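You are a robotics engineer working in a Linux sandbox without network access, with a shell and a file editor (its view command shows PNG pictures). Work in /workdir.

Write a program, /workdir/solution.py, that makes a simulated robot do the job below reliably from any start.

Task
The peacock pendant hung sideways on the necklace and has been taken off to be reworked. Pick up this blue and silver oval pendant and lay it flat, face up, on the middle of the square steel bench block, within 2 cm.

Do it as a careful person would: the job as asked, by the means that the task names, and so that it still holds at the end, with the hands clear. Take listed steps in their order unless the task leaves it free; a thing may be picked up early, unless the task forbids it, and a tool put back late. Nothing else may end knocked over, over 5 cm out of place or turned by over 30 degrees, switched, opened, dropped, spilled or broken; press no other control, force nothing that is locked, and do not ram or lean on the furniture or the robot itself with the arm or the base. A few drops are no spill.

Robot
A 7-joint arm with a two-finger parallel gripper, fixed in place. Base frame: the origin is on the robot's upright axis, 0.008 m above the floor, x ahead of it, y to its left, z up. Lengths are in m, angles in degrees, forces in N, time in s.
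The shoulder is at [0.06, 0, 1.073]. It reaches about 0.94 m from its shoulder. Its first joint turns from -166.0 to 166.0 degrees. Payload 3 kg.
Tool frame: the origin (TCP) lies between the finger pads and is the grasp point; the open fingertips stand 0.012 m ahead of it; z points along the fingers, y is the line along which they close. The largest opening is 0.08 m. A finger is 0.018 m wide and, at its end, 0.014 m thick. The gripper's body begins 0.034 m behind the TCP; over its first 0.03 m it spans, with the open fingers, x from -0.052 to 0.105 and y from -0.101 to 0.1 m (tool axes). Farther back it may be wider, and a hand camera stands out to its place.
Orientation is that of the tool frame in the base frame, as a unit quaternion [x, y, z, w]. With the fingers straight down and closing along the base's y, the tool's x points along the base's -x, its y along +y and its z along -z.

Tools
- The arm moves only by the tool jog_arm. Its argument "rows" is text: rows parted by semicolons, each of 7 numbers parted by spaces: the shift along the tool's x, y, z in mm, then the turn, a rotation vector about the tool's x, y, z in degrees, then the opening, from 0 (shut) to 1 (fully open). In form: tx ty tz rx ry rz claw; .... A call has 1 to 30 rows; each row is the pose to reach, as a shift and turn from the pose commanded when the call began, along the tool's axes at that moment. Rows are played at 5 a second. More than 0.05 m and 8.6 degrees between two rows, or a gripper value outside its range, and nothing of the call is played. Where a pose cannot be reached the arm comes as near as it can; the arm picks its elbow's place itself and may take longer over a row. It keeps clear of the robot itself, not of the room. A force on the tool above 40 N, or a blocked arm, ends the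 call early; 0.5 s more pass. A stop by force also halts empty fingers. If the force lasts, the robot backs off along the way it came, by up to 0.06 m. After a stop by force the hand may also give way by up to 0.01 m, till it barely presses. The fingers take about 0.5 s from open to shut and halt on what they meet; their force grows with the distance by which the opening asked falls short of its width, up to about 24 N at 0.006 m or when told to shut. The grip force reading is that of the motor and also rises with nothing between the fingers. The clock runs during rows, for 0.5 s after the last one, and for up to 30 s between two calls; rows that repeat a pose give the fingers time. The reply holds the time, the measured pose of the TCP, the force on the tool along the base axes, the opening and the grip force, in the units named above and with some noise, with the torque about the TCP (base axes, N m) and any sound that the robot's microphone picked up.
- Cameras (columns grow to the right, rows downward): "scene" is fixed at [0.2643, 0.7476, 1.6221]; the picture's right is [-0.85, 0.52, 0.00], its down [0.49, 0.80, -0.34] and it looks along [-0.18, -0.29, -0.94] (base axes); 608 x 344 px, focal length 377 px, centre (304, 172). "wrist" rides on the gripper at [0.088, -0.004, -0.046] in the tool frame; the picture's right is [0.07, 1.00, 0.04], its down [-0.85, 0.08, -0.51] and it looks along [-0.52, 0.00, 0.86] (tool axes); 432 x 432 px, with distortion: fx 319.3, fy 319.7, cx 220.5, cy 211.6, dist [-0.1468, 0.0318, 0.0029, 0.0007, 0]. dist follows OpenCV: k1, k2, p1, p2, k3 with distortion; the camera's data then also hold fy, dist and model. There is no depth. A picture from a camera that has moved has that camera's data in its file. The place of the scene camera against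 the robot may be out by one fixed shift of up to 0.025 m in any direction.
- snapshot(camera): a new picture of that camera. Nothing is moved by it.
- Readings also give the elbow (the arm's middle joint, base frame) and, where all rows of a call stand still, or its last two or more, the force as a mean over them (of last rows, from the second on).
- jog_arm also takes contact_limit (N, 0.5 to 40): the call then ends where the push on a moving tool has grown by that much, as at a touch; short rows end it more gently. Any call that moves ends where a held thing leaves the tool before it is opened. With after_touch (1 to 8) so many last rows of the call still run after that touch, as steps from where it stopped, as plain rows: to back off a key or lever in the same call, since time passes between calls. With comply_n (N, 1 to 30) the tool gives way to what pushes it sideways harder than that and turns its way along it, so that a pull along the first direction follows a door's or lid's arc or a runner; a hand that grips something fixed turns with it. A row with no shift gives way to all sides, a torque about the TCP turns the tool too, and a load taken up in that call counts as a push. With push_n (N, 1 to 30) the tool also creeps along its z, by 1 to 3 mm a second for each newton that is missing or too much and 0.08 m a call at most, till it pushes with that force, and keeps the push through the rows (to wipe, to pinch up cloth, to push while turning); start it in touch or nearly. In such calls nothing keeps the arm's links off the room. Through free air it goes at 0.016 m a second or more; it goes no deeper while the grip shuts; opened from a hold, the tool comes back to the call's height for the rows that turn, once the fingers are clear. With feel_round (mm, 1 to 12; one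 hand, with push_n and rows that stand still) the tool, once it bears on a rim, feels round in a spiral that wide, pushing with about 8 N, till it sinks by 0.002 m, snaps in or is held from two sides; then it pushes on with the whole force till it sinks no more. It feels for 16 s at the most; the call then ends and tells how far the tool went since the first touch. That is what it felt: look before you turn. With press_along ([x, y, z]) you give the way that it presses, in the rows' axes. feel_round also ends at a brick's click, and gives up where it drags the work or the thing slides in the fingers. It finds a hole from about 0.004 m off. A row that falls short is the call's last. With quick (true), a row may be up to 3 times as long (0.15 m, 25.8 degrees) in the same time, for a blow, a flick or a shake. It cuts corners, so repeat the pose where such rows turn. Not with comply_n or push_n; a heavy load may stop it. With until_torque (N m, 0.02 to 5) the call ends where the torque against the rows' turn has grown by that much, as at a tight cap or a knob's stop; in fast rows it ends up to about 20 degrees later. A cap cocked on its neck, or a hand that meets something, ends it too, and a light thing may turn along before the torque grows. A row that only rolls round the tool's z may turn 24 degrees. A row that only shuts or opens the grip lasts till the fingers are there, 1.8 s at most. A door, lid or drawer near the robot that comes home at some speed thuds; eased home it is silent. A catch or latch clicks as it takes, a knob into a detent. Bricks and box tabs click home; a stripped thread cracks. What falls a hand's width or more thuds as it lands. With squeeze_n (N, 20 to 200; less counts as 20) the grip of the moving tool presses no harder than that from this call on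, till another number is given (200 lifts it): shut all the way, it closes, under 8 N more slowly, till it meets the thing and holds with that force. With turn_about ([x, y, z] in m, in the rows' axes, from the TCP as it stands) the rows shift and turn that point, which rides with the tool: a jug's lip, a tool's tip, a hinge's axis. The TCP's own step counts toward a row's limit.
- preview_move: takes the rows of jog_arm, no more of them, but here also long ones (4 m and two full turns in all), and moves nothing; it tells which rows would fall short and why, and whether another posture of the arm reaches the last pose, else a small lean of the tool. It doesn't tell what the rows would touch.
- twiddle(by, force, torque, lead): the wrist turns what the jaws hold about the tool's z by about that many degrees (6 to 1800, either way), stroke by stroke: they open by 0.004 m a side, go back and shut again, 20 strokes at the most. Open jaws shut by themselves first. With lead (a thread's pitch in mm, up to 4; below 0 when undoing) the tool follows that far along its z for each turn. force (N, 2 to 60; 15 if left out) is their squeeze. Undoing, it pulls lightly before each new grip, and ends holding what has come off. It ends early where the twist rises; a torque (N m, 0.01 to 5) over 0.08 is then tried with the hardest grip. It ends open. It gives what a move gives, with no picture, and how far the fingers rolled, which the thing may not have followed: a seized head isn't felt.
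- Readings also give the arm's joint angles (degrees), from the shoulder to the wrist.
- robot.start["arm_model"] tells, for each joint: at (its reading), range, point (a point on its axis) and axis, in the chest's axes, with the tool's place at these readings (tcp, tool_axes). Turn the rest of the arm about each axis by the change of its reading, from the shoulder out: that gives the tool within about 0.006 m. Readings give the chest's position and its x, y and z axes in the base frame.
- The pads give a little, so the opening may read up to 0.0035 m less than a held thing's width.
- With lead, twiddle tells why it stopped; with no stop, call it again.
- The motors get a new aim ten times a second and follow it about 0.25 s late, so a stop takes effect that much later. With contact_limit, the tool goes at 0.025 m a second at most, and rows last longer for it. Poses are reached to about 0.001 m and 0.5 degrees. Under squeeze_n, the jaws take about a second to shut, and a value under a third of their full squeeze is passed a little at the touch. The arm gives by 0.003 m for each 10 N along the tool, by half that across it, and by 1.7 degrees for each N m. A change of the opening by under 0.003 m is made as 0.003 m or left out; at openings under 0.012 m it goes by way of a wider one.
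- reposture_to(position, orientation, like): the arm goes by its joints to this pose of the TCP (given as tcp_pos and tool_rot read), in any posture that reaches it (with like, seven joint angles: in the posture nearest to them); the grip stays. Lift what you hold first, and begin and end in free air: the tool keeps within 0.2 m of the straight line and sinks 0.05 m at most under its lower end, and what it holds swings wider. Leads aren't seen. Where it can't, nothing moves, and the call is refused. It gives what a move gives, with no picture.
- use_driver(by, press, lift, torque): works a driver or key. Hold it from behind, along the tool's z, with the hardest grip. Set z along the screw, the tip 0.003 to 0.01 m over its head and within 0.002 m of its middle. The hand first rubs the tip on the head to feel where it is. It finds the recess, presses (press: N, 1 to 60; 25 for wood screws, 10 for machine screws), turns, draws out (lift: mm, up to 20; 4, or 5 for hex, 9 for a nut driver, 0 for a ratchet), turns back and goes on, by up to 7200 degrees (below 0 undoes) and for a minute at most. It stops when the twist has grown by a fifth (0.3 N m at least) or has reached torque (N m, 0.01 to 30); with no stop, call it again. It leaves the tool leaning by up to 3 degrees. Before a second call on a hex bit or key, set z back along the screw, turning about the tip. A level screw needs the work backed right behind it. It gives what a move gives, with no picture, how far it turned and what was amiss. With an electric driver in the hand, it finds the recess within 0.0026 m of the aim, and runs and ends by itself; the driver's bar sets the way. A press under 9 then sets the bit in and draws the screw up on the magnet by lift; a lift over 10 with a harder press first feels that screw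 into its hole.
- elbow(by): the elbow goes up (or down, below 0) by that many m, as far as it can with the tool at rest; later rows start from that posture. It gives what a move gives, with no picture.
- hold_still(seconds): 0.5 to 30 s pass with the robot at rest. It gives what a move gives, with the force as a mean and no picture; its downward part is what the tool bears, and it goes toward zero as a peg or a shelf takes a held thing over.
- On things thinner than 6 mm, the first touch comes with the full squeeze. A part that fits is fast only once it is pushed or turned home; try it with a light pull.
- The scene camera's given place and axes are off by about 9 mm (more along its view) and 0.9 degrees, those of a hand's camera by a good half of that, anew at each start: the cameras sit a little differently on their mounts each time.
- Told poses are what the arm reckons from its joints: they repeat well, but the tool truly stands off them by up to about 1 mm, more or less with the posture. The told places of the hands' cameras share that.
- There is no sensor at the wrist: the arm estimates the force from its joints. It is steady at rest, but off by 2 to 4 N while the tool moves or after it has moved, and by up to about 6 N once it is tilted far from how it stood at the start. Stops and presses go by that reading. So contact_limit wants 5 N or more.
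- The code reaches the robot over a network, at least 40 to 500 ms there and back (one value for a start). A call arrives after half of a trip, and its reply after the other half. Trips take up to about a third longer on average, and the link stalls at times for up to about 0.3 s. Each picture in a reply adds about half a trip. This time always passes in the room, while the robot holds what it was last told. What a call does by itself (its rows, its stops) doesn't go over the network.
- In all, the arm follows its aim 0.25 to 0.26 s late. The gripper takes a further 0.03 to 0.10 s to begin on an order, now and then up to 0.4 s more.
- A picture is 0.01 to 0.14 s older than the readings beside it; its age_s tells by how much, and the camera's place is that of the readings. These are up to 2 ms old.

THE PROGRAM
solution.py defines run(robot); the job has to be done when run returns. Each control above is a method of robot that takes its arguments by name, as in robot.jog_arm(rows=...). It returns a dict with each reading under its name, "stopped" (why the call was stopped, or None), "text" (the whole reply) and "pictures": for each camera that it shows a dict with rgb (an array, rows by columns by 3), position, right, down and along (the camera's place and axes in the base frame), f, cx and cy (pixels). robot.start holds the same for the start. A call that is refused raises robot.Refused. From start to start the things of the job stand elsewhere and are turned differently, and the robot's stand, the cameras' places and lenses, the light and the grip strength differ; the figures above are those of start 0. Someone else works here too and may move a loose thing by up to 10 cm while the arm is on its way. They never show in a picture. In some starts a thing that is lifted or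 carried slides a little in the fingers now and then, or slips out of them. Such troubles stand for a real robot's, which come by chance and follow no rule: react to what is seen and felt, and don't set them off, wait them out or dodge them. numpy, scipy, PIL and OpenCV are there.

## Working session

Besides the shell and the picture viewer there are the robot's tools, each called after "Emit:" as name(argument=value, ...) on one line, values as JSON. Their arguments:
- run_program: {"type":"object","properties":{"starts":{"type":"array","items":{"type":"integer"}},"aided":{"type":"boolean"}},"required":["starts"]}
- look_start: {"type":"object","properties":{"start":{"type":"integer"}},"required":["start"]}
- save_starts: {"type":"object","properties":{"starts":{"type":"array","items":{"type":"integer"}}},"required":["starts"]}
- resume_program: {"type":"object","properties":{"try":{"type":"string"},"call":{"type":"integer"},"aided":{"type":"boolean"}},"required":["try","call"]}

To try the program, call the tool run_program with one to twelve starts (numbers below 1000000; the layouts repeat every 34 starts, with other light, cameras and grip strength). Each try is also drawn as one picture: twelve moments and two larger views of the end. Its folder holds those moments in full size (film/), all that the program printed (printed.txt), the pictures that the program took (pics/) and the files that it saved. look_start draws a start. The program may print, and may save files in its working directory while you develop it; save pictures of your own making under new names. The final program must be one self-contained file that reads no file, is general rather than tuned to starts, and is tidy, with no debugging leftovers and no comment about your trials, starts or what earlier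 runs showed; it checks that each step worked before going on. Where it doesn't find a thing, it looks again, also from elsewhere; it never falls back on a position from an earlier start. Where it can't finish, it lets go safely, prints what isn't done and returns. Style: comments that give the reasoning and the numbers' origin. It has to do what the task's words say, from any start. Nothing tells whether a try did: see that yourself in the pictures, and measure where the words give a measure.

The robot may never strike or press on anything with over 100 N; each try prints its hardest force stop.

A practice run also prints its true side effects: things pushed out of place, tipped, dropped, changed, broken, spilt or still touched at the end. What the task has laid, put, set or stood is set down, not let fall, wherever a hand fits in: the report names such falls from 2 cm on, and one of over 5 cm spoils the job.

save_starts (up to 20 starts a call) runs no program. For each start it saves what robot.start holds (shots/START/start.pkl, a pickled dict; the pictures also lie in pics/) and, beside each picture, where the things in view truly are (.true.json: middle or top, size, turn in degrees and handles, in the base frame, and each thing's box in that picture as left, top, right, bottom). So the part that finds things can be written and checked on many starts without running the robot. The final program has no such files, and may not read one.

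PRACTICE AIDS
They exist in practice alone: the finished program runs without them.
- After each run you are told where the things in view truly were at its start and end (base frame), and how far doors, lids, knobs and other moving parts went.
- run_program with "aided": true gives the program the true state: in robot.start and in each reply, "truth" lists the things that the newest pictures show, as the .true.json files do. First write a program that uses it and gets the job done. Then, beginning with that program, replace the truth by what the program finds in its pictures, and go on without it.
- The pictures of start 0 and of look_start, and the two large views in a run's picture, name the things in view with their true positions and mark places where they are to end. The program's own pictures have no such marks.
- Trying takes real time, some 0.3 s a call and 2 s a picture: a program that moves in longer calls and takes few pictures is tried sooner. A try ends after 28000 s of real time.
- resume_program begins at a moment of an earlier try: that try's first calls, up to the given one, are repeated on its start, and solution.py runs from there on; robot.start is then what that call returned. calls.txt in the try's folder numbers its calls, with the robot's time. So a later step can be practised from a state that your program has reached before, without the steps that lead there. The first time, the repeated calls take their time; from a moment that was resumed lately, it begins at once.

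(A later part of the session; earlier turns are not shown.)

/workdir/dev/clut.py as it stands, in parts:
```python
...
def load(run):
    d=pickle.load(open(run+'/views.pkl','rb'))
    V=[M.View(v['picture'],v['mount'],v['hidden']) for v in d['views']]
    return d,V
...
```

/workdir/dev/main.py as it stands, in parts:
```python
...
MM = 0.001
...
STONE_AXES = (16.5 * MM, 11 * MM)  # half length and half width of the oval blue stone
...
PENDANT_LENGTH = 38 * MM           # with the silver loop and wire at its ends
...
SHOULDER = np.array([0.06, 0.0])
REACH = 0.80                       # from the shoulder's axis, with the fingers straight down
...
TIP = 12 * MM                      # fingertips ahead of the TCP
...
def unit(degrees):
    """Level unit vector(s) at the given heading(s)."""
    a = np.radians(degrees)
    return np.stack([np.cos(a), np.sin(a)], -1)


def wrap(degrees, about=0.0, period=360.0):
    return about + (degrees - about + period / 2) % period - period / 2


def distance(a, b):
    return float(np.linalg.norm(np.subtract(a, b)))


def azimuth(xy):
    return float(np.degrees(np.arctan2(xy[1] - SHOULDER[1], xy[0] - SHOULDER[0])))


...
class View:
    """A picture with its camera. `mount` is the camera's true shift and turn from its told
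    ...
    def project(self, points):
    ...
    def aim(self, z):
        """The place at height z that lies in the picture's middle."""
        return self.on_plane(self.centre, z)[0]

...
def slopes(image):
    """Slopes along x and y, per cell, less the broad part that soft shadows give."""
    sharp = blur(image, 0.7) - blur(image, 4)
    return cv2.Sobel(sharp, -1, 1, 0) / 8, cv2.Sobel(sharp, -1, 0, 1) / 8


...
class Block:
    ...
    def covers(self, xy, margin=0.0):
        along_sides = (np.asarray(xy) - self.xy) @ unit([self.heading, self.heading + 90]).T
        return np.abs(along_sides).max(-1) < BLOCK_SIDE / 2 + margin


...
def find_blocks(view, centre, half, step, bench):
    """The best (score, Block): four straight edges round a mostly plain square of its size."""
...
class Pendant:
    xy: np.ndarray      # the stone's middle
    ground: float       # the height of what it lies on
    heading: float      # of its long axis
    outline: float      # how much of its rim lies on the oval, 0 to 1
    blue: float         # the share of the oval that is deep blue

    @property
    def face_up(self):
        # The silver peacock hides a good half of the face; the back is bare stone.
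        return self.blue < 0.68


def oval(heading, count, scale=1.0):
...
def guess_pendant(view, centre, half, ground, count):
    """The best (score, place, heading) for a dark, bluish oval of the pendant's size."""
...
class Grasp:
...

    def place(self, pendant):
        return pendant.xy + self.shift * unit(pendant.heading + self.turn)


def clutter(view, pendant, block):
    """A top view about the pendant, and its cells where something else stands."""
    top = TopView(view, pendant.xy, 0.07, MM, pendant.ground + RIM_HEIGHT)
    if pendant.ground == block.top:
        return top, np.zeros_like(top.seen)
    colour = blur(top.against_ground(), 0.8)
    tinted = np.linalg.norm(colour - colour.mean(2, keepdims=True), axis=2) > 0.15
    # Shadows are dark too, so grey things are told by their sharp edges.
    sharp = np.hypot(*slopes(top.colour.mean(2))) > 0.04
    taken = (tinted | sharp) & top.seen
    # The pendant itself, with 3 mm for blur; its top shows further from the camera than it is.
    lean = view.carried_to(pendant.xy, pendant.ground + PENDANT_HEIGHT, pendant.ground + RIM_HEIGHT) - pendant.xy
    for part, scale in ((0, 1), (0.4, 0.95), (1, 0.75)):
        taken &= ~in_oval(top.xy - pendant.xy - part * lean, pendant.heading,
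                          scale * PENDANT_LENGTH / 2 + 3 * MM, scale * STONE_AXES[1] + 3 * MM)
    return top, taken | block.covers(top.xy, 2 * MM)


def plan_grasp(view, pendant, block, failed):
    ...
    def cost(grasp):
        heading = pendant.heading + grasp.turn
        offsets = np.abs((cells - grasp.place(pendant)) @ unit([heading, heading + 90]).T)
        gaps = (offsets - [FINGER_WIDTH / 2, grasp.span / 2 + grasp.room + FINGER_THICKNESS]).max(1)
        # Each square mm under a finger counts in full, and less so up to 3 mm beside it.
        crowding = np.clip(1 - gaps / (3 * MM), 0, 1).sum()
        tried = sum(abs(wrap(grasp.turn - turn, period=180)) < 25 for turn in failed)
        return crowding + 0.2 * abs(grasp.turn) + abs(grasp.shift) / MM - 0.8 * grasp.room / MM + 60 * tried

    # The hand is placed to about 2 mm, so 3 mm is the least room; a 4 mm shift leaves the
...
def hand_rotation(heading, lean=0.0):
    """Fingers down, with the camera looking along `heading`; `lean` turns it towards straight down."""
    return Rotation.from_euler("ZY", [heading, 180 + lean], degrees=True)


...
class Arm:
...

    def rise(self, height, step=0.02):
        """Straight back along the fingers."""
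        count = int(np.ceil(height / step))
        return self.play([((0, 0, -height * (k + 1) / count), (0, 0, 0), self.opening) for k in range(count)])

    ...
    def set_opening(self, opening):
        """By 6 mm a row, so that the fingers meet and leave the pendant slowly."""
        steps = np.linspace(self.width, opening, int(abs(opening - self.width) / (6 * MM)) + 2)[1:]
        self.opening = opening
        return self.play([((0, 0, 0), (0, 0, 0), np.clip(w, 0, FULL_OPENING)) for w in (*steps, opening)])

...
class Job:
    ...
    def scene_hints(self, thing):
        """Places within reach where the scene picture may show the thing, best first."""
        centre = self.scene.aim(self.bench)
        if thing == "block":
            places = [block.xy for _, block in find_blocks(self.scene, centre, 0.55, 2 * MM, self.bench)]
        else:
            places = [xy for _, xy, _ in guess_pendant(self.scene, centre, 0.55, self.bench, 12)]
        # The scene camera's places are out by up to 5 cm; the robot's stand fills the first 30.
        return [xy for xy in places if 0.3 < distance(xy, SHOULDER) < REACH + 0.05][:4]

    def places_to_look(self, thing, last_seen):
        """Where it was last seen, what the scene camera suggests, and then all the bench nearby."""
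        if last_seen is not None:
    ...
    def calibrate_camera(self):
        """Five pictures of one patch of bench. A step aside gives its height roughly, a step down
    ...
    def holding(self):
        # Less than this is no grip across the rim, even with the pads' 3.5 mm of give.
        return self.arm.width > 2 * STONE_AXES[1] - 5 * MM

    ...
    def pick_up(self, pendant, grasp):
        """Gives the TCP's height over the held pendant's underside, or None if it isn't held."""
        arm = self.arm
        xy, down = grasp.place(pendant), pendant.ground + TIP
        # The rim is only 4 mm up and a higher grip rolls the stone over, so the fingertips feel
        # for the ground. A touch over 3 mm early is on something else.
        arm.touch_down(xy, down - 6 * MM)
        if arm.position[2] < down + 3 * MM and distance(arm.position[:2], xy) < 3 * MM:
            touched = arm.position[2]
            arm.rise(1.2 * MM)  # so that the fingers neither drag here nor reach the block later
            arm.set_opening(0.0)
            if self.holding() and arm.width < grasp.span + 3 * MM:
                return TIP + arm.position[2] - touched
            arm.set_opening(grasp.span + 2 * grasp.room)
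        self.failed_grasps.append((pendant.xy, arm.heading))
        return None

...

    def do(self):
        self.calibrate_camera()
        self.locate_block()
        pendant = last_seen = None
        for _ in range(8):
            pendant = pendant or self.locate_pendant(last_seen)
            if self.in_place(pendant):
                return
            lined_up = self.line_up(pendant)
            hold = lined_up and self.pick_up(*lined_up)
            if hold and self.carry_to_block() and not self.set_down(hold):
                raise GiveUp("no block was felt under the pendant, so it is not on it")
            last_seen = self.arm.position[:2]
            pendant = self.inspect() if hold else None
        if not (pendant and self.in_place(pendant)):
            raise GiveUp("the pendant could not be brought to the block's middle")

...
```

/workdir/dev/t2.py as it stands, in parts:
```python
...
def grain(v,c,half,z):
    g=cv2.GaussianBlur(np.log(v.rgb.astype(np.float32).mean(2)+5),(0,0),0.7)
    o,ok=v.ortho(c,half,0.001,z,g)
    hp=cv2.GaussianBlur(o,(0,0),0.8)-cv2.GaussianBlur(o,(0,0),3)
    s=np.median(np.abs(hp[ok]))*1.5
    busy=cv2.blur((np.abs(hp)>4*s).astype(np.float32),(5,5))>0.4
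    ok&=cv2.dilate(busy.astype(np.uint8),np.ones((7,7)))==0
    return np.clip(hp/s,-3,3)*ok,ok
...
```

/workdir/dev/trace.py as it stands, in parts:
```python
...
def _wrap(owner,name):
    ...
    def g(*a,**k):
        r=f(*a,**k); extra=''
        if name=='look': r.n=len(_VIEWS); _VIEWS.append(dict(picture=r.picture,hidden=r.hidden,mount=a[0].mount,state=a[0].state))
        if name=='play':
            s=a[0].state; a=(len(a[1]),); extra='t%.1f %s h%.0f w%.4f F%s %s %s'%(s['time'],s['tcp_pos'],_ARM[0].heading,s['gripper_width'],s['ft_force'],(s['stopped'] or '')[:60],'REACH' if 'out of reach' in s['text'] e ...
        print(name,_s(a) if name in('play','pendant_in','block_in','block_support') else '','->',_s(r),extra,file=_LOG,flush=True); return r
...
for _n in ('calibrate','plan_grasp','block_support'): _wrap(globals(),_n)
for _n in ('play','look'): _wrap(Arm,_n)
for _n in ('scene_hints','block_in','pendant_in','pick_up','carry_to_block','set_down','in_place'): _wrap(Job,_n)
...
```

```bash
cd /workdir && cp dev/main.py dev/main_v1.py && python - <<'EOF'
import re
s=open('dev/main.py').read()
def rep(a,b):
    global s
    assert s.count(a)==1,(s.count(a),a)
    s=s.replace(a,b)
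rep('''    # Shadows are dark too, so grey things are told by their sharp edges.
    sharp = np.hypot(*slopes(top.colour.mean(2))) > 0.04
    taken = (tinted | sharp) & top.seen
    # The pendant itself, with 3 mm for blur; its top shows further from the camera than it is.
''','''    # Shadows are dark too, so grey things are told by their sharp edges: 6 % a mm and more.
    sharp = np.hypot(*slopes(top.colour.mean(2))) > 0.06
    taken = (tinted | sharp) & top.seen
    # The pendant itself, with 5 mm for its shadow; its top shows further from the camera than it is.
''')
rep('''scale * PENDANT_LENGTH / 2 + 3 * MM, scale * STONE_AXES[1] + 3 * MM)
    return top, taken | block.covers(top.xy, 2 * MM)''','''scale * PENDANT_LENGTH / 2 + 5 * MM, scale * STONE_AXES[1] + 5 * MM)
    # A 6 mm bead covers some 28 cells; specks of under a third of that are the bench's grain.
    _, labels, stats, _ = cv2.connectedComponentsWithStats(np.uint8(taken))
    taken &= stats[labels, cv2.CC_STAT_AREA] >= 9
    return top, taken | block.covers(top.xy, 2 * MM)''')
rep('''    def place(self, pendant):''','''    @property
    def square(self):
        """Straight across or along the stone. Taken aslant, it twists in the pads and works loose."""
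        return abs(wrap(self.turn, period=90)) <= 10

    def place(self, pendant):''')
rep('''        return crowding + 0.2 * abs(grasp.turn) + abs(grasp.shift) / MM - 0.8 * grasp.room / MM + 60 * tried
''','''        awkward = 0.4 * abs(grasp.turn) + 2 * abs(grasp.shift) / MM - 0.8 * grasp.room / MM
        return crowding + awkward + 60 * tried
''')
rep('''            if self.holding() and arm.width < grasp.span + 3 * MM:
                return TIP + arm.position[2] - touched
            arm.set_opening(grasp.span + 2 * grasp.room)
        self.failed_grasps''','''            width = arm.width
            if grasp.square and self.holding() and width < grasp.span + 3 * MM:
                return TIP + arm.position[2] - touched
            arm.set_opening(grasp.span + 2 * grasp.room)
            if not grasp.square and width < grasp.span - 4 * MM:
                return None  # the pinch has turned it, so that it can now be taken straight across
        self.failed_grasps''')
rep('''    def rise(self, height, step=0.02):
        """Straight back along the fingers."""
        count = int(np.ceil(height / step))
''','''    def unfold(self, xy, z):
        """Goes to a place by its joints, with the elbow straight up. The arm may start with its
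        elbow out to the side, from where a straight move would meet the robot's own body."""
        out = azimuth(xy)
        self.state = self.robot.reposture_to(
            position=[*map(float, xy), float(z)], orientation=hand_rotation(out).as_quat().tolist(),
            like=[out, 10, 0, 120, 0, 50, 0])  # the joints of such a pose at 0.6 m

    def rise(self, height, step=0.02):
        """Straight back along the fingers."""
        count = max(int(np.ceil(height / step)), 1)
''')
rep('''        centre = self.scene.aim(self.bench)
        if thing == "block":
            places = [block.xy for _, block in find_blocks(self.scene, centre, 0.55, 2 * MM, self.bench)]
        else:
            places = [xy for _, xy, _ in guess_pendant(self.scene, centre, 0.55, self.bench, 12)]
        # The scene camera's places are out by up to 5 cm; the robot's stand fills the first 30.
        return [xy for xy in places if 0.3 < distance(xy, SHOULDER) < REACH + 0.05][:4]
''','''        centre = self.scene.aim(self.bench)
        if thing == "block":
            places = [block.xy for _, block in find_blocks(self.scene, centre, 0.45, 2 * MM, self.bench)]
        else:
            places = [xy for _, xy, _ in guess_pendant(self.scene, centre, 0.45, self.bench, 12)]
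        # The scene camera's places are out by up to 5 cm; the robot's stand fills the first 30.
        # It is aimed at the work, and 45 degrees from there the arm would be off the bench.
        return [xy for xy in places if 0.3 < distance(xy, SHOULDER) < REACH + 0.05
                and abs(wrap(azimuth(xy) - azimuth(centre))) < 45][:4]
''')
rep('''    def do(self):
        self.calibrate_camera()''','''    def do(self):
        self.arm.unfold(SHOULDER + 0.58 * unit(azimuth(self.scene.aim(self.bench))), self.bench + 0.25)
        self.calibrate_camera()''')
open('dev/main.py','w').write(s)
t=open('dev/trace.py').read()
t=t.replace("for _n in ('play','look'): _wrap(Arm,_n)","for _n in ('play','look','unfold'): _wrap(Arm,_n)").replace("if name=='play':\n            s=a[0].state; a=(len(a[1]),);","if name in('play','unfold'):\n            s=a[0].state; a=(len(a[1]),);")
open('dev/trace.py','w').write(t)
EOF
python dev/clut.py runs/006_start* runs/007_start{104,105,107,108,109,110,111,113,114,115,116} | cut -d/ -f2 | tr '\n' ';' | sed 's/Grasp//g;s/shift=//g;s/room=//g'; cat dev/main.py dev/trace.py > solution.py
```

```text
006_start0 7 (turn=0, 0.0, 0.007);006_start0 9 (turn=0, 0.0, 0.007);006_start1 7 (turn=0, 0.0, 0.007);006_start22 7 (turn=0, 0.0, 0.007);006_start4 7 (turn=0, 0.0, 0.007);007_start104 7 (turn=0, 0.0, 0.007);007_start105 7 (turn=0, 0.0, 0.007);007_start107 7 (turn=0, 0.0, 0.007);007_start108 7 (turn=0, 0.0, 0.007);007_start108 11 (turn=0, 0.0, 0.007);007_start109 7 (turn=0, 0.0, 0.007);007_start110 7 (turn=0, 0.0, 0.007);007_start110 10 (turn=0, 0.0, 0.007);007_start111 7 (turn=0, 0.0, 0.007);007_start113 7 (turn=0, 0.0, 0.007);007_start114 8 (turn=0, 0.0, 0.007);007_start115 7 (turn=0, 0.0, 0.007);007_start115 9 (turn=0, 0.0, 0.007);007_start116 7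 (turn=0, 0.0, 0.007);007_start116 10 (turn=0, 0.0, 0.007);
```

Emit:
run_program(starts=[112,209,8,107,109,117,118,119,120,121])

```text
start 112: the program ran to its end; ended at 1 s after 2 calls; force stops 0; side effects: none; picture: runs/011_start112/film.png
truly, at the start (base frame, m): peacock pendant middle [0.068, 0.484, 0.769], turned 158.0 degrees; bench block face top [0.252, 0.695, 0.782], turned -58.0 degrees
truly, at the end (base frame, m): peacock pendant middle [0.068, 0.484, 0.769], turned 158.0 degrees; bench block face top [0.252, 0.695, 0.782], turned -58.0 degrees
Not done: it found no way there; nothing moved.

start 209: the program ran to its end; ended at 1 s after 2 calls; force stops 0; side effects: none; picture: runs/011_start209/film.png
truly, at the start (base frame, m): peacock pendant middle [0.06, 0.604, 0.762], turned -99.0 degrees; bench block face top [0.259, 0.69, 0.775], turned -45.0 degrees
truly, at the end (base frame, m): peacock pendant middle [0.06, 0.604, 0.762], turned -99.0 degrees; bench block face top [0.259, 0.69, 0.775], turned -45.0 degrees
Not done: it found no way there; nothing moved.

start 8: the program ran to its end; ended at 1 s after 2 calls; force stops 0; side effects: none; picture: runs/011_start8/film.png
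truly, at the start (base frame, m): peacock pendant middle [0.071, 0.612, 0.761], turned -64.0 degrees; bench block face top [0.269, 0.713, 0.774], turned -35.0 degrees
truly, at the end (base frame, m): peacock pendant middle [0.071, 0.612, 0.761], turned -64.0 degrees; bench block face top [0.269, 0.713, 0.774], turned -35.0 degrees
Not done: it found no way there; nothing moved.

start 107: the program ran to its end; ended at 95 s after 60 calls; force stops 0; side effects: none; picture: runs/011_start107/film.png
truly, at the start (base frame, m): peacock pendant middle [0.06, 0.604, 0.762], turned -99.0 degrees; bench block face top [0.259, 0.69, 0.775], turned -45.0 degrees; steel bench block middle [0.259, 0.69, 0.766], turned -39.0 degrees; copper disc middle [0.192, 0.755, 0.757], turned -48.0 degrees; copper disc middle [0.22, 0.751, 0.757], turned -60.0 degrees; turquoise bead middle [0.369, 0.645, 0.76], turned 32.0 degrees; carnelian bead middle [0.352, 0.677, 0.76], turned -91.0 degrees; copper disc middle [0.217, 0.788, 0.757], turned -12.0 degrees; flat-nose pliers middle [0.452, 0.565, 0.76], turned 17.0 degrees; flat-nose pliers handle middle [0.434, 0.596, 0.761], turned to -0.0 degrees (shut 17.0, open 0.0); digital caliper middle [0.263, 0.808, 0.761], turned -30.0 degrees; caliper slide middle [0.245, 0.833, 0.762], slid to 0.022 (shut 0.0, open 0.1); chain-nose pliers middle [0.512, 0.4, 0.76], turned -47.0 degrees; stone bead link middle [0.498, 0.673, 0.764], turned -39.0 degrees
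truly, at the end (base frame, m): peacock pendant middle [0.26, 0.69, 0.781], turned -105.0 degrees; bench block face top [0.259, 0.69, 0.775], turned -45.0 degrees; steel bench block middle [0.259, 0.69, 0.766], turned -39.0 degrees; copper disc middle [0.22, 0.751, 0.757], turned -60.0 degrees; copper disc middle [0.192, 0.755, 0.757], turned -48.0 degrees; copper disc middle [0.217, 0.788, 0.757], turned -12.0 degrees; digital caliper middle [0.263, 0.808, 0.761], turned -30.0 degrees; caliper slide middle [0.245, 0.833, 0.762], slid to 0.022 (shut 0.0, open 0.1); bead organiser box middle [0.517, 0.723, 0.77], turned -49.0 degrees; tiger eye bead middle [0.508, 0.747, 0.766], turned 45.0 degrees; chasing hammer middle [0.159, 0.909, 0.769], turned 24.0 degrees; bead box lid middle [0.582, 0.778, 0.848], turned to 105.0 degrees (shut 0.0, open 105.0)
truly, parts that move: flat-nose pliers handle turns from 17 (shut) to 0 (open) degrees: -0 at the start, -0 to -0 on the way, -0 at the end; caliper slide slides from 0 (shut) to 100 (open) mm: 22 at the start, 22 to 22 on the way, 22 at the end; chain-nose pliers handle turns from 17 (shut) to 0 (open) degrees: -0 at the start, -0 to -0 on the way, -0 at the end; bead box lid turns from 0 (shut) to 105 (open) degrees: 105 at the start, 105 to 105 on the way, 105 at the end
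Done: the pendant lies face up on the middle of the bench block.

start 109: the program ran to its end; ended at 56 s after 42 calls; force stops 0; side effects: pendant tipped; pendant doesn't lie flat; picture: runs/011_start109/film.png
truly, at the start (base frame, m): peacock pendant middle [0.321, 0.624, 0.775], turned 43.0 degrees; bench block face top [0.485, 0.621, 0.788], turned -34.0 degrees; turquoise bead middle [0.527, 0.554, 0.773], turned 4.0 degrees; steel bench block middle [0.485, 0.621, 0.779], turned -28.0 degrees; copper disc middle [0.4, 0.661, 0.77], turned -70.0 degrees; copper disc middle [0.426, 0.672, 0.77], turned -54.0 degrees; flat-nose pliers middle [0.648, 0.466, 0.774], turned -31.0 degrees; carnelian bead middle [0.612, 0.545, 0.773], turned -1.0 degrees; flat-nose pliers handle middle [0.659, 0.5, 0.774], turned to -0.0 degrees (shut 17.0, open 0.0); copper disc middle [0.542, 0.659, 0.77], turned -95.0 degrees; chain-nose pliers middle [0.691, 0.257, 0.774], turned -1.0 degrees; chain-nose pliers handle middle [0.682, 0.295, 0.774], turned to -0.0 degrees (shut 17.0, open 0.0)
truly, at the end (base frame, m): peacock pendant middle [0.485, 0.624, 0.792], turned -125.0 degrees; bench block face top [0.485, 0.621, 0.788], turned -34.0 degrees; turquoise bead middle [0.527, 0.554, 0.773], turned 4.0 degrees; steel bench block middle [0.485, 0.621, 0.779], turned -28.0 degrees; copper disc middle [0.4, 0.661, 0.77], turned -70.0 degrees; copper disc middle [0.426, 0.672, 0.77], turned -54.0 degrees; copper disc middle [0.542, 0.659, 0.77], turned -95.0 degrees; flat-nose pliers middle [0.648, 0.466, 0.774], turned -31.0 degrees; flat-nose pliers handle middle [0.659, 0.5, 0.774], turned to -0.0 degrees (shut 17.0, open 0.0); digital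 caliper middle [0.541, 0.715, 0.774], turned -18.0 degrees; chasing hammer middle [0.352, 0.807, 0.782], turned 27.0 degrees; chain-nose pliers handle middle [0.682, 0.295, 0.774], turned to -0.0 degrees (shut 17.0, open 0.0); chain-nose pliers middle [0.691, 0.257, 0.774], turned -1.0 degrees; tiger eye bead middle [0.747, 0.631, 0.779], turned 36.0 degrees; tiger eye bead middle [0.777, 0.624, 0.779], turned 130.0 degrees
truly, parts that move: flat-nose pliers handle turns from 17 (shut) to 0 (open) degrees: -0 at the start, -0 to -0 on the way, -0 at the end; chain-nose pliers handle turns from 17 (shut) to 0 (open) degrees: -0 at the start, -0 to -0 on the way, -0 at the end; caliper slide slides from 0 (shut) to 100 (open) mm: 22 at the start, 22 to 22 on the way, 22 at the end
Not done: the pendant lies face down and was not turned over.

start 117: the program ran to its end; ended at 93 s after 50 calls; force stops 0; side effects: pendant tipped; pendant doesn't lie flat; picture: runs/011_start117/film.png
truly, at the start (base frame, m): peacock pendant middle [0.18, 0.553, 0.773], turned 39.0 degrees; bench block face top [0.376, 0.667, 0.786], turned -48.0 degrees; chain-nose pliers middle [0.618, 0.361, 0.772], turned -12.0 degrees; chain-nose pliers handle middle [0.617, 0.398, 0.772], turned to -0.0 degrees (shut 17.0, open 0.0); stone bead link middle [0.705, 0.292, 0.772], turned 147.0 degrees; stone bead link middle [0.702, 0.406, 0.772], turned 105.0 degrees; wire-wrapped silk bead middle [0.733, 0.344, 0.773], turned -85.0 degrees; stone bead link middle [0.75, 0.29, 0.772], turned -47.0 degrees; round pendant blank middle [0.762, 0.213, 0.769], turned -47.0 degrees; flat-nose pliers handle middle [0.511, 0.572, 0.772], turned to -0.0 degrees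 (shut 17.0, open 0.0); wire-wrapped silk bead middle [0.78, 0.282, 0.773], turned -48.0 degrees; small clear bag middle [0.787, 0.346, 0.769]; stone bead link middle [0.806, 0.273, 0.772], turned -143.0 degrees; wire-wrapped silk bead middle [0.831, 0.281, 0.773], turned 3.0 degrees
truly, at the end (base frame, m): peacock pendant middle [0.373, 0.661, 0.79], turned -133.0 degrees; bench block face top [0.376, 0.667, 0.786], turned -48.0 degrees; turquoise bead middle [0.423, 0.52, 0.771], turned 41.0 degrees; copper disc middle [0.287, 0.647, 0.768], turned -26.0 degrees; steel bench block middle [0.376, 0.667, 0.777], turned -42.0 degrees; flat-nose pliers handle middle [0.511, 0.572, 0.772], turned to -0.0 degrees (shut 17.0, open 0.0); carnelian bead middle [0.437, 0.702, 0.771], turned -18.0 degrees; copper disc middle [0.414, 0.729, 0.768], turned -88.0 degrees; copper disc middle [0.335, 0.77, 0.768], turned -89.0 degrees; digital caliper middle [0.429, 0.818, 0.772], turned -92.0 degrees; caliper slide middle [0.443, 0.846, 0.774], slid to 0.022 (shut 0.0, open 0.1); chasing hammer middle [0.277, 0.808, 0.78], turned 60.0 degrees
truly, parts that move: chain-nose pliers handle turns from 17 (shut) to 0 (open) degrees: -0 at the start, -0 to -0 on the way, -0 at the end; flat-nose pliers handle turns from 17 (shut) to 0 (open) degrees: -0 at the start, -0 to -0 on the way, -0 at the end; caliper slide slides from 0 (shut) to 100 (open) mm: 22 at the start, 22 to 22 on the way, 22 at the end
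Not done: the pendant lies face down and was not turned over.

start 118: the program ran to its end; ended at 53 s after 33 calls; force stops 0; side effects: none; picture: runs/011_start118/film.png
truly, at the start (base frame, m): peacock pendant middle [0.394, 0.417, 0.769], turned -180.0 degrees; bench block face top [0.266, 0.711, 0.782], turned -47.0 degrees; steel bench block middle [0.266, 0.711, 0.773], turned -41.0 degrees; flat-nose pliers handle middle [0.359, 0.633, 0.768], turned to -0.0 degrees (shut 17.0, open 0.0); flat-nose pliers middle [0.387, 0.608, 0.768], turned 36.0 degrees; turquoise bead middle [0.335, 0.698, 0.767], turned -22.0 degrees; copper disc middle [0.182, 0.831, 0.764], turned -37.0 degrees; copper disc middle [0.299, 0.776, 0.764], turned -67.0 degrees
truly, at the end (base frame, m): peacock pendant middle [0.264, 0.71, 0.788], turned -179.0 degrees; bench block face top [0.266, 0.711, 0.782], turned -47.0 degrees; steel bench block middle [0.266, 0.711, 0.773], turned -41.0 degrees; flat-nose pliers handle middle [0.359, 0.633, 0.768], turned to -0.0 degrees (shut 17.0, open 0.0); flat-nose pliers middle [0.387, 0.608, 0.768], turned 36.0 degrees; turquoise bead middle [0.335, 0.698, 0.767], turned -22.0 degrees; copper disc middle [0.299, 0.776, 0.764], turned -67.0 degrees; carnelian bead middle [0.415, 0.69, 0.767], turned 4.0 degrees; copper disc middle [0.175, 0.796, 0.764], turned 3.0 degrees; copper disc middle [0.182, 0.831, 0.764], turned -37.0 degrees; howlite bead middle [0.452, 0.766, 0.771], turned -5.0 degrees; howlite bead middle [0.452, 0.784, 0.771], turned 136.0 degrees; caliper slide middle [0.313, 0.873, 0.77], slid to 0.022 (shut 0.0, open 0.1); howlite bead middle [0.469, 0.78, 0.771], turned 42.0 degrees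; howlite bead middle [0.482, 0.763, 0.771], turned 89.0 degrees; jasper bead middle [0.452, 0.805, 0.772], turned -5.0 degrees
truly, parts that move: flat-nose pliers handle turns from 17 (shut) to 0 (open) degrees: -0 at the start, -0 to -0 on the way, -0 at the end; caliper slide slides from 0 (shut) to 100 (open) mm: 22 at the start, 22 to 22 on the way, 22 at the end; chain-nose pliers handle turns from 17 (shut) to 0 (open) degrees: -0 at the start, -0 to -0 on the way, -0 at the end; bead box lid turns from 0 (shut) to 105 (open) degrees: 93.4 at the start, 93.4 to 93.4 on the way, 93.4 at the end
Done: the pendant lies face up on the middle of the bench block.

start 119: the program ran to its end; ended at 58 s after 33 calls; force stops 0; side effects: none; picture: runs/011_start119/film.png
truly, at the start (base frame, m): peacock pendant middle [0.19, 0.363, 0.767], turned -70.0 degrees; bench block face top [0.291, 0.693, 0.781], turned -59.0 degrees; chain-nose pliers middle [0.594, 0.382, 0.766], turned -56.0 degrees; stone bead link middle [0.667, 0.296, 0.766], turned 179.0 degrees; chain-nose pliers handle middle [0.618, 0.408, 0.766], turned to -0.0 degrees (shut 17.0, open 0.0); stone bead link middle [0.685, 0.343, 0.766], turned -43.0 degrees; wire-wrapped silk bead middle [0.663, 0.395, 0.767], turned -81.0 degrees; round pendant blank middle [0.703, 0.267, 0.763], turned -43.0 degrees; wire-wrapped silk bead middle [0.715, 0.337, 0.767], turned -43.0 degrees; flat-nose pliers middle [0.402, 0.518, 0.766], turned -6.0 degrees; lobster clasp middle [0.706, 0.395, 0.763], turned -151.0 degrees; lobster clasp middle [0.71, 0.386, 0.763], turned 15.0 degrees; stone bead link middle [0.742, 0.33, 0.766], turned -138.0 degrees; small clear bag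 middle [0.717, 0.402, 0.763]; flat-nose pliers handle middle [0.398, 0.555, 0.766], turned to -0.0 degrees (shut 17.0, open 0.0); stone bead link middle [0.695, 0.464, 0.766], turned 88.0 degrees
truly, at the end (base frame, m): peacock pendant middle [0.29, 0.693, 0.786], turned -70.0 degrees; bench block face top [0.291, 0.693, 0.781], turned -59.0 degrees; steel bench block middle [0.291, 0.693, 0.771], turned -53.0 degrees; turquoise bead middle [0.365, 0.644, 0.765], turned 11.0 degrees; flat-nose pliers middle [0.402, 0.518, 0.766], turned -6.0 degrees; flat-nose pliers handle middle [0.398, 0.555, 0.766], turned to -0.0 degrees (shut 17.0, open 0.0); carnelian bead middle [0.407, 0.634, 0.765], turned -17.0 degrees; copper disc middle [0.288, 0.777, 0.762], turned -21.0 degrees; digital caliper middle [0.363, 0.82, 0.766], turned -43.0 degrees; caliper slide middle [0.351, 0.848, 0.768], slid to 0.022 (shut 0.0, open 0.1); stone bead link middle [0.539, 0.658, 0.77], turned -58.0 degrees; stone bead link middle [0.553, 0.664, 0.77], turned -83.0 degrees; tiger eye bead middle [0.562, 0.703, 0.771], turned 73.0 degrees; turquoise bead middle [0.569, 0.686, 0.77], turned 26.0 degrees; turquoise bead middle [0.58, 0.658, 0.77], turned 120.0 degrees; tiger eye bead middle [0.552, 0.731, 0.771], turned -21.0 degrees
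truly, parts that move: chain-nose pliers handle turns from 17 (shut) to 0 (open) degrees: -0 at the start, -0 to -0 on the way, -0 at the end; flat-nose pliers handle turns from 17 (shut) to 0 (open) degrees: -0 at the start, -0 to -0 on the way, -0 at the end; bead box lid turns from 0 (shut) to 105 (open) degrees: 105 at the start, 105 to 105 on the way, 105 at the end; caliper slide slides from 0 (shut) to 100 (open) mm: 22 at the start, 22 to 22 on the way, 22 at the end
Done: the pendant lies face up on the middle of the bench block.

start 120: the program ran to its end; ended at 56 s after 40 calls; force stops 0; side effects: none; picture: runs/011_start120/film.png
truly, at the start (base frame, m): peacock pendant middle [0.301, 0.417, 0.758], turned -54.0 degrees; bench block face top [0.311, 0.696, 0.771], turned -21.0 degrees; turquoise bead middle [0.324, 0.587, 0.756], turned 51.0 degrees; copper disc middle [0.189, 0.67, 0.753], turned -19.0 degrees; steel bench block middle [0.311, 0.696, 0.762], turned -15.0 degrees; flat-nose pliers middle [0.457, 0.625, 0.757], turned -7.0 degrees
truly, at the end (base frame, m): peacock pendant middle [0.31, 0.697, 0.777], turned -49.0 degrees; bench block face top [0.311, 0.696, 0.771], turned -21.0 degrees; turquoise bead middle [0.324, 0.587, 0.756], turned 51.0 degrees; steel bench block middle [0.311, 0.696, 0.762], turned -15.0 degrees; copper disc middle [0.189, 0.67, 0.753], turned -19.0 degrees; flat-nose pliers middle [0.457, 0.625, 0.757], turned -7.0 degrees; carnelian bead middle [0.382, 0.729, 0.756], turned -79.0 degrees; flat-nose pliers handle middle [0.453, 0.658, 0.757], turned to -0.0 degrees (shut 17.0, open 0.0); copper disc middle [0.33, 0.772, 0.753], turned -56.0 degrees; copper disc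 middle [0.222, 0.797, 0.753], turned -98.0 degrees; digital caliper middle [0.346, 0.865, 0.757], turned -60.0 degrees; caliper slide middle [0.343, 0.896, 0.759], slid to 0.022 (shut 0.0, open 0.1); chasing hammer middle [0.14, 0.861, 0.765], turned 38.0 degrees; tiger eye bead middle [0.542, 0.784, 0.762], turned 69.0 degrees; bead organiser box middle [0.552, 0.777, 0.766], turned -72.0 degrees; tiger eye bead middle [0.534, 0.813, 0.762], turned -25.0 degrees
truly, parts that move: flat-nose pliers handle turns from 17 (shut) to 0 (open) degrees: -0 at the start, -0 to -0 on the way, -0 at the end; caliper slide slides from 0 (shut) to 100 (open) mm: 22 at the start, 22 to 22 on the way, 22 at the end; chain-nose pliers handle turns from 17 (shut) to 0 (open) degrees: -0 at the start, -0 to -0 on the way, -0 at the end
Done: the pendant lies face up on the middle of the bench block.

start 121: the program ran to its end; ended at 55 s after 33 calls; force stops 0; side effects: none; picture: runs/011_start121/film.png
truly, at the start (base frame, m): peacock pendant middle [0.1, 0.607, 0.76], turned 95.0 degrees; bench block face top [0.276, 0.702, 0.774], turned -52.0 degrees; copper disc middle [0.187, 0.711, 0.755], turned -57.0 degrees; copper disc middle [0.205, 0.738, 0.755], turned 13.0 degrees; steel bench block middle [0.276, 0.702, 0.764], turned -46.0 degrees; turquoise bead middle [0.378, 0.548, 0.759], turned 57.0 degrees; copper disc middle [0.263, 0.795, 0.755], turned -3.0 degrees
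truly, at the end (base frame, m): peacock pendant middle [0.275, 0.702, 0.779], turned 95.0 degrees; bench block face top [0.276, 0.702, 0.774], turned -52.0 degrees; steel bench block middle [0.276, 0.702, 0.764], turned -46.0 degrees; copper disc middle [0.187, 0.711, 0.755], turned -57.0 degrees; copper disc middle [0.205, 0.738, 0.755], turned 13.0 degrees; copper disc middle [0.263, 0.795, 0.755], turned -3.0 degrees; digital caliper middle [0.362, 0.821, 0.759], turned -58.0 degrees; caliper slide middle [0.357, 0.851, 0.761], slid to 0.022 (shut 0.0, open 0.1); chasing hammer middle [0.185, 0.887, 0.767], turned 33.0 degrees
truly, parts that move: flat-nose pliers handle turns from 17 (shut) to 0 (open) degrees: -0 at the start, -0 to -0 on the way, -0 at the end; caliper slide slides from 0 (shut) to 100 (open) mm: 22 at the start, 22 to 22 on the way, 22 at the end; chain-nose pliers handle turns from 17 (shut) to 0 (open) degrees: -0 at the start, -0 to -0 on the way, -0 at the end
Done: the pendant lies face up on the middle of the bench block.
```

```bash
cd /workdir && python dev/summ.py 011 107 109 117 118 119 120 121; for s in 109 117; do echo == $s; grep -v '^look' runs/011_start$s/log.txt | awk '/plan_grasp/{f=1} f' | cut -c1-125 | head -44; done
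```

```text
107 V6:0.060,0.605,h173,o0.53,b0.40 V7:0.061,0.605,h172,o0.64,b0.34 G(0,0,0.007) V8:0.061,0.605,h172,o0.63,b0.28 pick:0.0131 w0.0197 SLIP carry:F w0.0000 noblock V9:0.062,0.606,h173,o0.67,b0.34 V11:0.061,0.605,h171,o0.68,b0.35 G(0,0,0.007) V12:0.062,0.605,h171,o0.64,b0.29 pick:0.0131 w0.0200 SLIP carry:F w0.0000 noblock V13:0.094,0.620,h167,o0.61,b0.34 V15:0.094,0.620,h166,o0.64,b0.36 G(0,0,0.007) V16:0.094,0.620,h165,o0.63,b0.29 pick:0.0129 w0.0197 carry:T w0.0197 set:T V18:0.260,0.691,h-14,o0.59,b0.23
109 V6:0.322,0.623,h133,o0.60,b0.45 V7:0.322,0.623,h134,o0.64,b0.54 G(0,0,0.007) V8:NONE V9:0.316,0.714,h133,o0.51,b0.50 V10:0.315,0.714,h135,o0.63,b0.52 G(0,0,0.007) V11:0.315,0.715,h136,o0.65,b0.55 pick:0.0131 w0.0205 carry:T w0.0205 set:T V13:0.484,0.625,h139,o0.54,b0.89 V14:0.484,0.625,h135,o0.59,b0.90
117 V6:0.181,0.552,h128,o0.62,b0.40 V7:0.181,0.553,h132,o0.59,b0.51 G(0,0,0.007) V8:NONE V9:0.203,0.465,h139,o0.36,b0.39 V10:0.204,0.464,h134,o0.60,b0.51 G(0,0,0.007) V11:0.204,0.464,h135,o0.61,b0.53 pick:0.0129 w0.0205 SLIP carry:F w0.0000 V12:0.303,0.574,h123,o0.61,b0.50 V13:0.303,0.574,h122,o0.67,b0.52 G(0,0,0.007) V14:0.303,0.574,h121,o0.66,b0.55 pick:0.013 w0.0208 SLIP carry:F w0.0000 V15:0.373,0.661,h133,o0.52,b0.91 V16:0.373,0.661,h129,o0.52,b0.91
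118 V6:0.392,0.417,h89,o0.55,b0.34 V7:0.393,0.417,h91,o0.65,b0.31 G(0,0,0.007) V8:0.393,0.416,h91,o0.63,b0.24 pick:0.0129 w0.0204 carry:T w0.0204 set:T V10:0.263,0.710,h92,o0.60,b0.25
119 V6:0.190,0.363,h21,o0.57,b0.41 V7:0.190,0.363,h21,o0.60,b0.43 G(0,0,0.007) V8:0.190,0.363,h22,o0.61,b0.43 pick:0.013 w0.0199 carry:T w0.0199 set:T V10:0.290,0.692,h21,o0.63,b0.26
120 V6:0.301,0.416,h35,o0.64,b0.48 V7:0.300,0.416,h37,o0.62,b0.47 G(0,0,0.007) V8:NONE V9:0.363,0.494,h44,o0.47,b0.48 V10:0.364,0.494,h44,o0.67,b0.51 G(0,0,0.007) V11:0.364,0.494,h45,o0.62,b0.49 pick:0.0136 w0.0203 carry:T w0.0203 set:T V13:0.311,0.695,h42,o0.61,b0.45
121 V6:0.100,0.608,h4,o0.63,b0.35 V7:0.101,0.608,h7,o0.67,b0.52 G(0,0,0.007) V8:0.101,0.608,h7,o0.67,b0.54 pick:0.0133 w0.0203 carry:T w0.0203 set:T V10:0.276,0.702,h7,o0.53,b0.39
== 109
plan_grasp  -> Grasp(0,0,0.007) 
play (4) -> True t27.9 [0.3215, 0.6232, 0.8156] h134 w0.0365 F[0.4, -1.4, 0.0]  
pendant_in (,V8) -> None 
play (3) -> True t29.3 [0.3207, 0.623, 0.8608] h134 w0.0365 F[-0.3, -1.3, 0.4]  
play (2) -> True t30.2 [0.3219, 0.623, 0.8609] h134 w0.0365 F[0.0, -1.1, 0.9]  
pendant_in (,V9) -> Pendant([0.3159 0.7139],0.7705,133.1,0.5108,0.5043) 
play (4) -> True t31.8 [0.3155, 0.7139, 0.8593] h133 w0.0365 F[0.5, -2.0, 0.3]  
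pendant_in (,V10) -> Pendant([0.3154 0.7144],0.7705,134.9,0.6281,0.5193) 
plan_grasp  -> Grasp(0,0,0.007) 
play (4) -> True t33.4 [0.3159, 0.7146, 0.8159] h135 w0.0365 F[-0.3, -1.9, 2.6]  
pendant_in (,V11) -> Pendant([0.3153 0.7146],0.7705,136.2,0.6508,0.5457) 
play (17) -> False t37.5 [0.3161, 0.7142, 0.7826] h135 w0.0365 F[-0.2, -2.3, 3.2] stopped in row 16: the force on the tool ch
play (1) -> True t38.3 [0.3161, 0.7141, 0.7837] h135 w0.0365 F[0.3, -1.4, 2.3]  
play (8) -> True t40.8 [0.3158, 0.7141, 0.7837] h135 w0.0205 F[1.5, -2.0, 3.0]  
pick_up  -> 0.0131 
play (4) -> True t42.1 [0.3155, 0.7145, 0.8169] h135 w0.0205 F[-0.2, -1.1, 0.1]  
play (9) -> True t44.5 [0.4858, 0.6191, 0.8183] h135 w0.0205 F[0.4, -1.5, 1.7]  
block_support (V12,Block([0.4854 0.6196],60,0.7895)) -> 0.9753 
carry_to_block  -> True 
play (10) -> False t46.9 [0.4863, 0.6204, 0.8048] h135 w0.0096 F[-1.0, -2.3, 2.7] stopped in row 9: the force on the tool cha
play (1) -> True t47.6 [0.486, 0.6203, 0.8057] h135 w0.0096 F[0.6, -2.2, 2.0]  
play (6) -> True t49.6 [0.486, 0.6203, 0.8058] h135 w0.0339 F[0.6, -2.3, 2.1]  
set_down  -> True 
play (3) -> True t50.7 [0.4851, 0.62, 0.8602] h134 w0.0339 F[-0.2, -2.3, 1.1]  
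play (3) -> True t51.9 [0.4863, 0.6206, 0.9093] h135 w0.0339 F[0.5, -1.5, 1.1]  
block_in (,V13) -> Block([0.4849 0.6209],60,0.7895) 
pendant_in (,V13) -> Pendant([0.4837 0.6252],0.7895,138.9,0.5364,0.8874) 
in_place  -> False 
play (2) -> True t53.7 [0.4838, 0.6251, 0.8799] h139 w0.0339 F[0.3, -0.8, 0.8]  
pendant_in (,V14) -> Pendant([0.4837 0.625 ],0.7895,135.1,0.5865,0.8958) 
play (6) -> True t55.7 [0.3967, 0.496, 0.9695] h139 w0.0339 F[1.1, -1.5, 0.1]  
== 117
plan_grasp  -> Grasp(0,0,0.007) 
play (4) -> True t39.9 [0.1817, 0.5535, 0.8126] h132 w0.0355 F[0.5, 0.0, 1.3]  
pendant_in (,V8) -> None 
play (3) -> True t42.3 [0.1811, 0.553, 0.8576] h132 w0.0355 F[0.2, -1.0, -0.7]  
play (2) -> True t43.7 [0.1813, 0.5531, 0.8577] h132 w0.0355 F[0.2, -1.1, -0.3]  
pendant_in (,V9) -> Pendant([0.2028 0.4651],0.7678,138.7,0.3644,0.3871) 
play (4) -> True t46.4 [0.202, 0.4645, 0.858] h138 w0.0355 F[0.6, 0.9, 0.0]  
pendant_in (,V10) -> Pendant([0.2039 0.4644],0.7678,134.5,0.6015,0.506) 
plan_grasp  -> Grasp(0,0,0.007) 
play (4) -> True t49.0 [0.2041, 0.4644, 0.813] h135 w0.0355 F[0.5, -0.1, 2.0]  
pendant_in (,V11) -> Pendant([0.2038 0.4642],0.7678,135.4,0.6103,0.5252) 
play (17) -> False t54.0 [0.2046, 0.4648, 0.7799] h135 w0.0355 F[0.8, 0.8, 0.1] stopped in row 16: the force on the tool chan
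play (1) -> True t55.2 [0.2043, 0.4649, 0.7809] h135 w0.0355 F[0.7, 0.5, -1.0]  
play (7) -> True t57.8 [0.2043, 0.4649, 0.7808] h135 w0.0205 F[0.6, 0.5, -1.1]  
pick_up  -> 0.0129 
play (4) -> True t59.6 [0.2036, 0.4641, 0.8145] h135 w0.0205 F[1.9, -1.2, 0.1]  
play (12) -> False t62.1 [0.3202, 0.5986, 0.8147] h135 w0.0000 F[-0.4, -1.4, -0.3] stopped in row 8: the held thing left the 
carry_to_block  -> False 
play (3) -> True t63.7 [0.3201, 0.5989, 0.8577] h135 w0.0339 F[2.3, 0.0, -1.4]  
play (3) -> True t65.3 [0.3206, 0.5985, 0.907] h135 w0.0339 F[-0.2, 0.1, -0.8]  
block_in (,V12) -> Block([0.3759 0.6663],48,0.7868) 
pendant_in (,V12) -> Pendant([0.3033 0.5743],0.7678,123.2,0.6076,0.5005) 
in_place  -> False 
play (3) -> True t68.1 [0.3035, 0.5749, 0.8578] h123 w0.0339 F[1.6, -0.8, 0.0]  
pendant_in (,V13) -> Pendant([0.3031 0.574 ],0.7678,121.6,0.6657,0.5168) 
plan_grasp  -> Grasp(0,0,0.007) 
play (4) -> True t70.7 [0.3029, 0.574, 0.812] h121 w0.0371 F[1.0, -1.8, 1.6]  
pendant_in (,V14) -> Pendant([0.3031 0.5741],0.7678,121.2,0.6561,0.5506) 
play (17) -> False t75.8 [0.3034, 0.5738, 0.7798] h121 w0.0371 F[-1.1, -0.6, 2.6] stopped in row 16: the force on the tool ch
play (1) -> True t77.0 [0.3033, 0.5739, 0.7808] h121 w0.0371 F[-1.4, -1.1, 1.3]  
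play (8) -> True t79.7 [0.3034, 0.5739, 0.7808] h121 w0.0208 F[-1.4, -1.0, 1.3]  
pick_up  -> 0.013 
play (4) -> True t81.5 [0.3035, 0.5735, 0.8141] h121 w0.0208 F[-0.5, -1.0, -0.8]  
play (6) -> False t83.5 [0.3748, 0.6669, 0.8157] h122 w0.0000 F[0.4, -0.8, 0.3] stopped in row 6: the held thing left the too
carry_to_block  -> False 
play (3) -> True t85.1 [0.375, 0.667, 0.8572] h122 w0.0339 F[0.3, -1.0, -0.7]  
play (3) -> True t86.6 [0.3751, 0.6673, 0.9078] h122 w0.0339 F[0.2, -1.5, -0.6]  
block_in (,V15) -> Block([0.377  0.6661],48,0.7868) 
pendant_in (,V15) -> Pendant([0.3729 0.6611],0.7868,132.8,0.5165,0.9117) 
in_place  -> False 
play (3) -> True t89.7 [0.3728, 0.6614, 0.8765] h133 w0.0339 F[-0.8, 0.0, 0.2]  
pendant_in (,V16) -> Pendant([0.3729 0.6611],0.7868,129.3,0.5232,0.9134) 
play (6) -> True t92.6 [0.316, 0.5424, 0.9678] h133 w0.0339 F[0.3, -0.5, 0.8]  
```

```bash
cd /workdir && cat > dev/held.py <<'EOF'
import sys,pickle,re,numpy as np,cv2
sys.path.insert(0,'/workdir/dev')
import main as M
from scipy.spatial.transform import Rotation as R
out=[]
for a in sys.argv[1:]:
    run,ns=a.split(':'); d=pickle.load(open('runs/'+run+'/views.pkl','rb'))
    for n in ns.split(','):
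        v=d['views'][int(n)]; V=M.View(v['picture'],v['mount']); s=v['state']
        c=V.project(np.array(s['tcp_pos'])+R.from_quat(s['tool_rot']).apply([0,0,0.008]))
        im=cv2.getRectSubPix(v['picture']['rgb'],(140,140),tuple(map(float,c)))
        im=np.uint8(255*np.clip(im/np.percentile(im,99),0,1)**0.7)
        im=cv2.resize(im,None,fx=2.6,fy=2.6,interpolation=cv2.INTER_CUBIC)[:,:,::-1].copy()
        cv2.putText(im,run[-6:]+' V'+n+' w%.1f'%(s['gripper_width']*1e3),(5,15),0,0.5,(0,255,255)); out.append(im)
while len(out)%4: out.append(np.zeros_like(out[0]))
cv2.imwrite('/tmp/c.png',np.vstack([np.hstack(out[i:i+4]) for i in range(0,len(out),4)]))
EOF
python dev/held.py 011_start109:12,14 011_start118:9 011_start119:9 011_start120:12 011_start121:9 011_start107:17 011_start117:16
```

```text
(no output)
```

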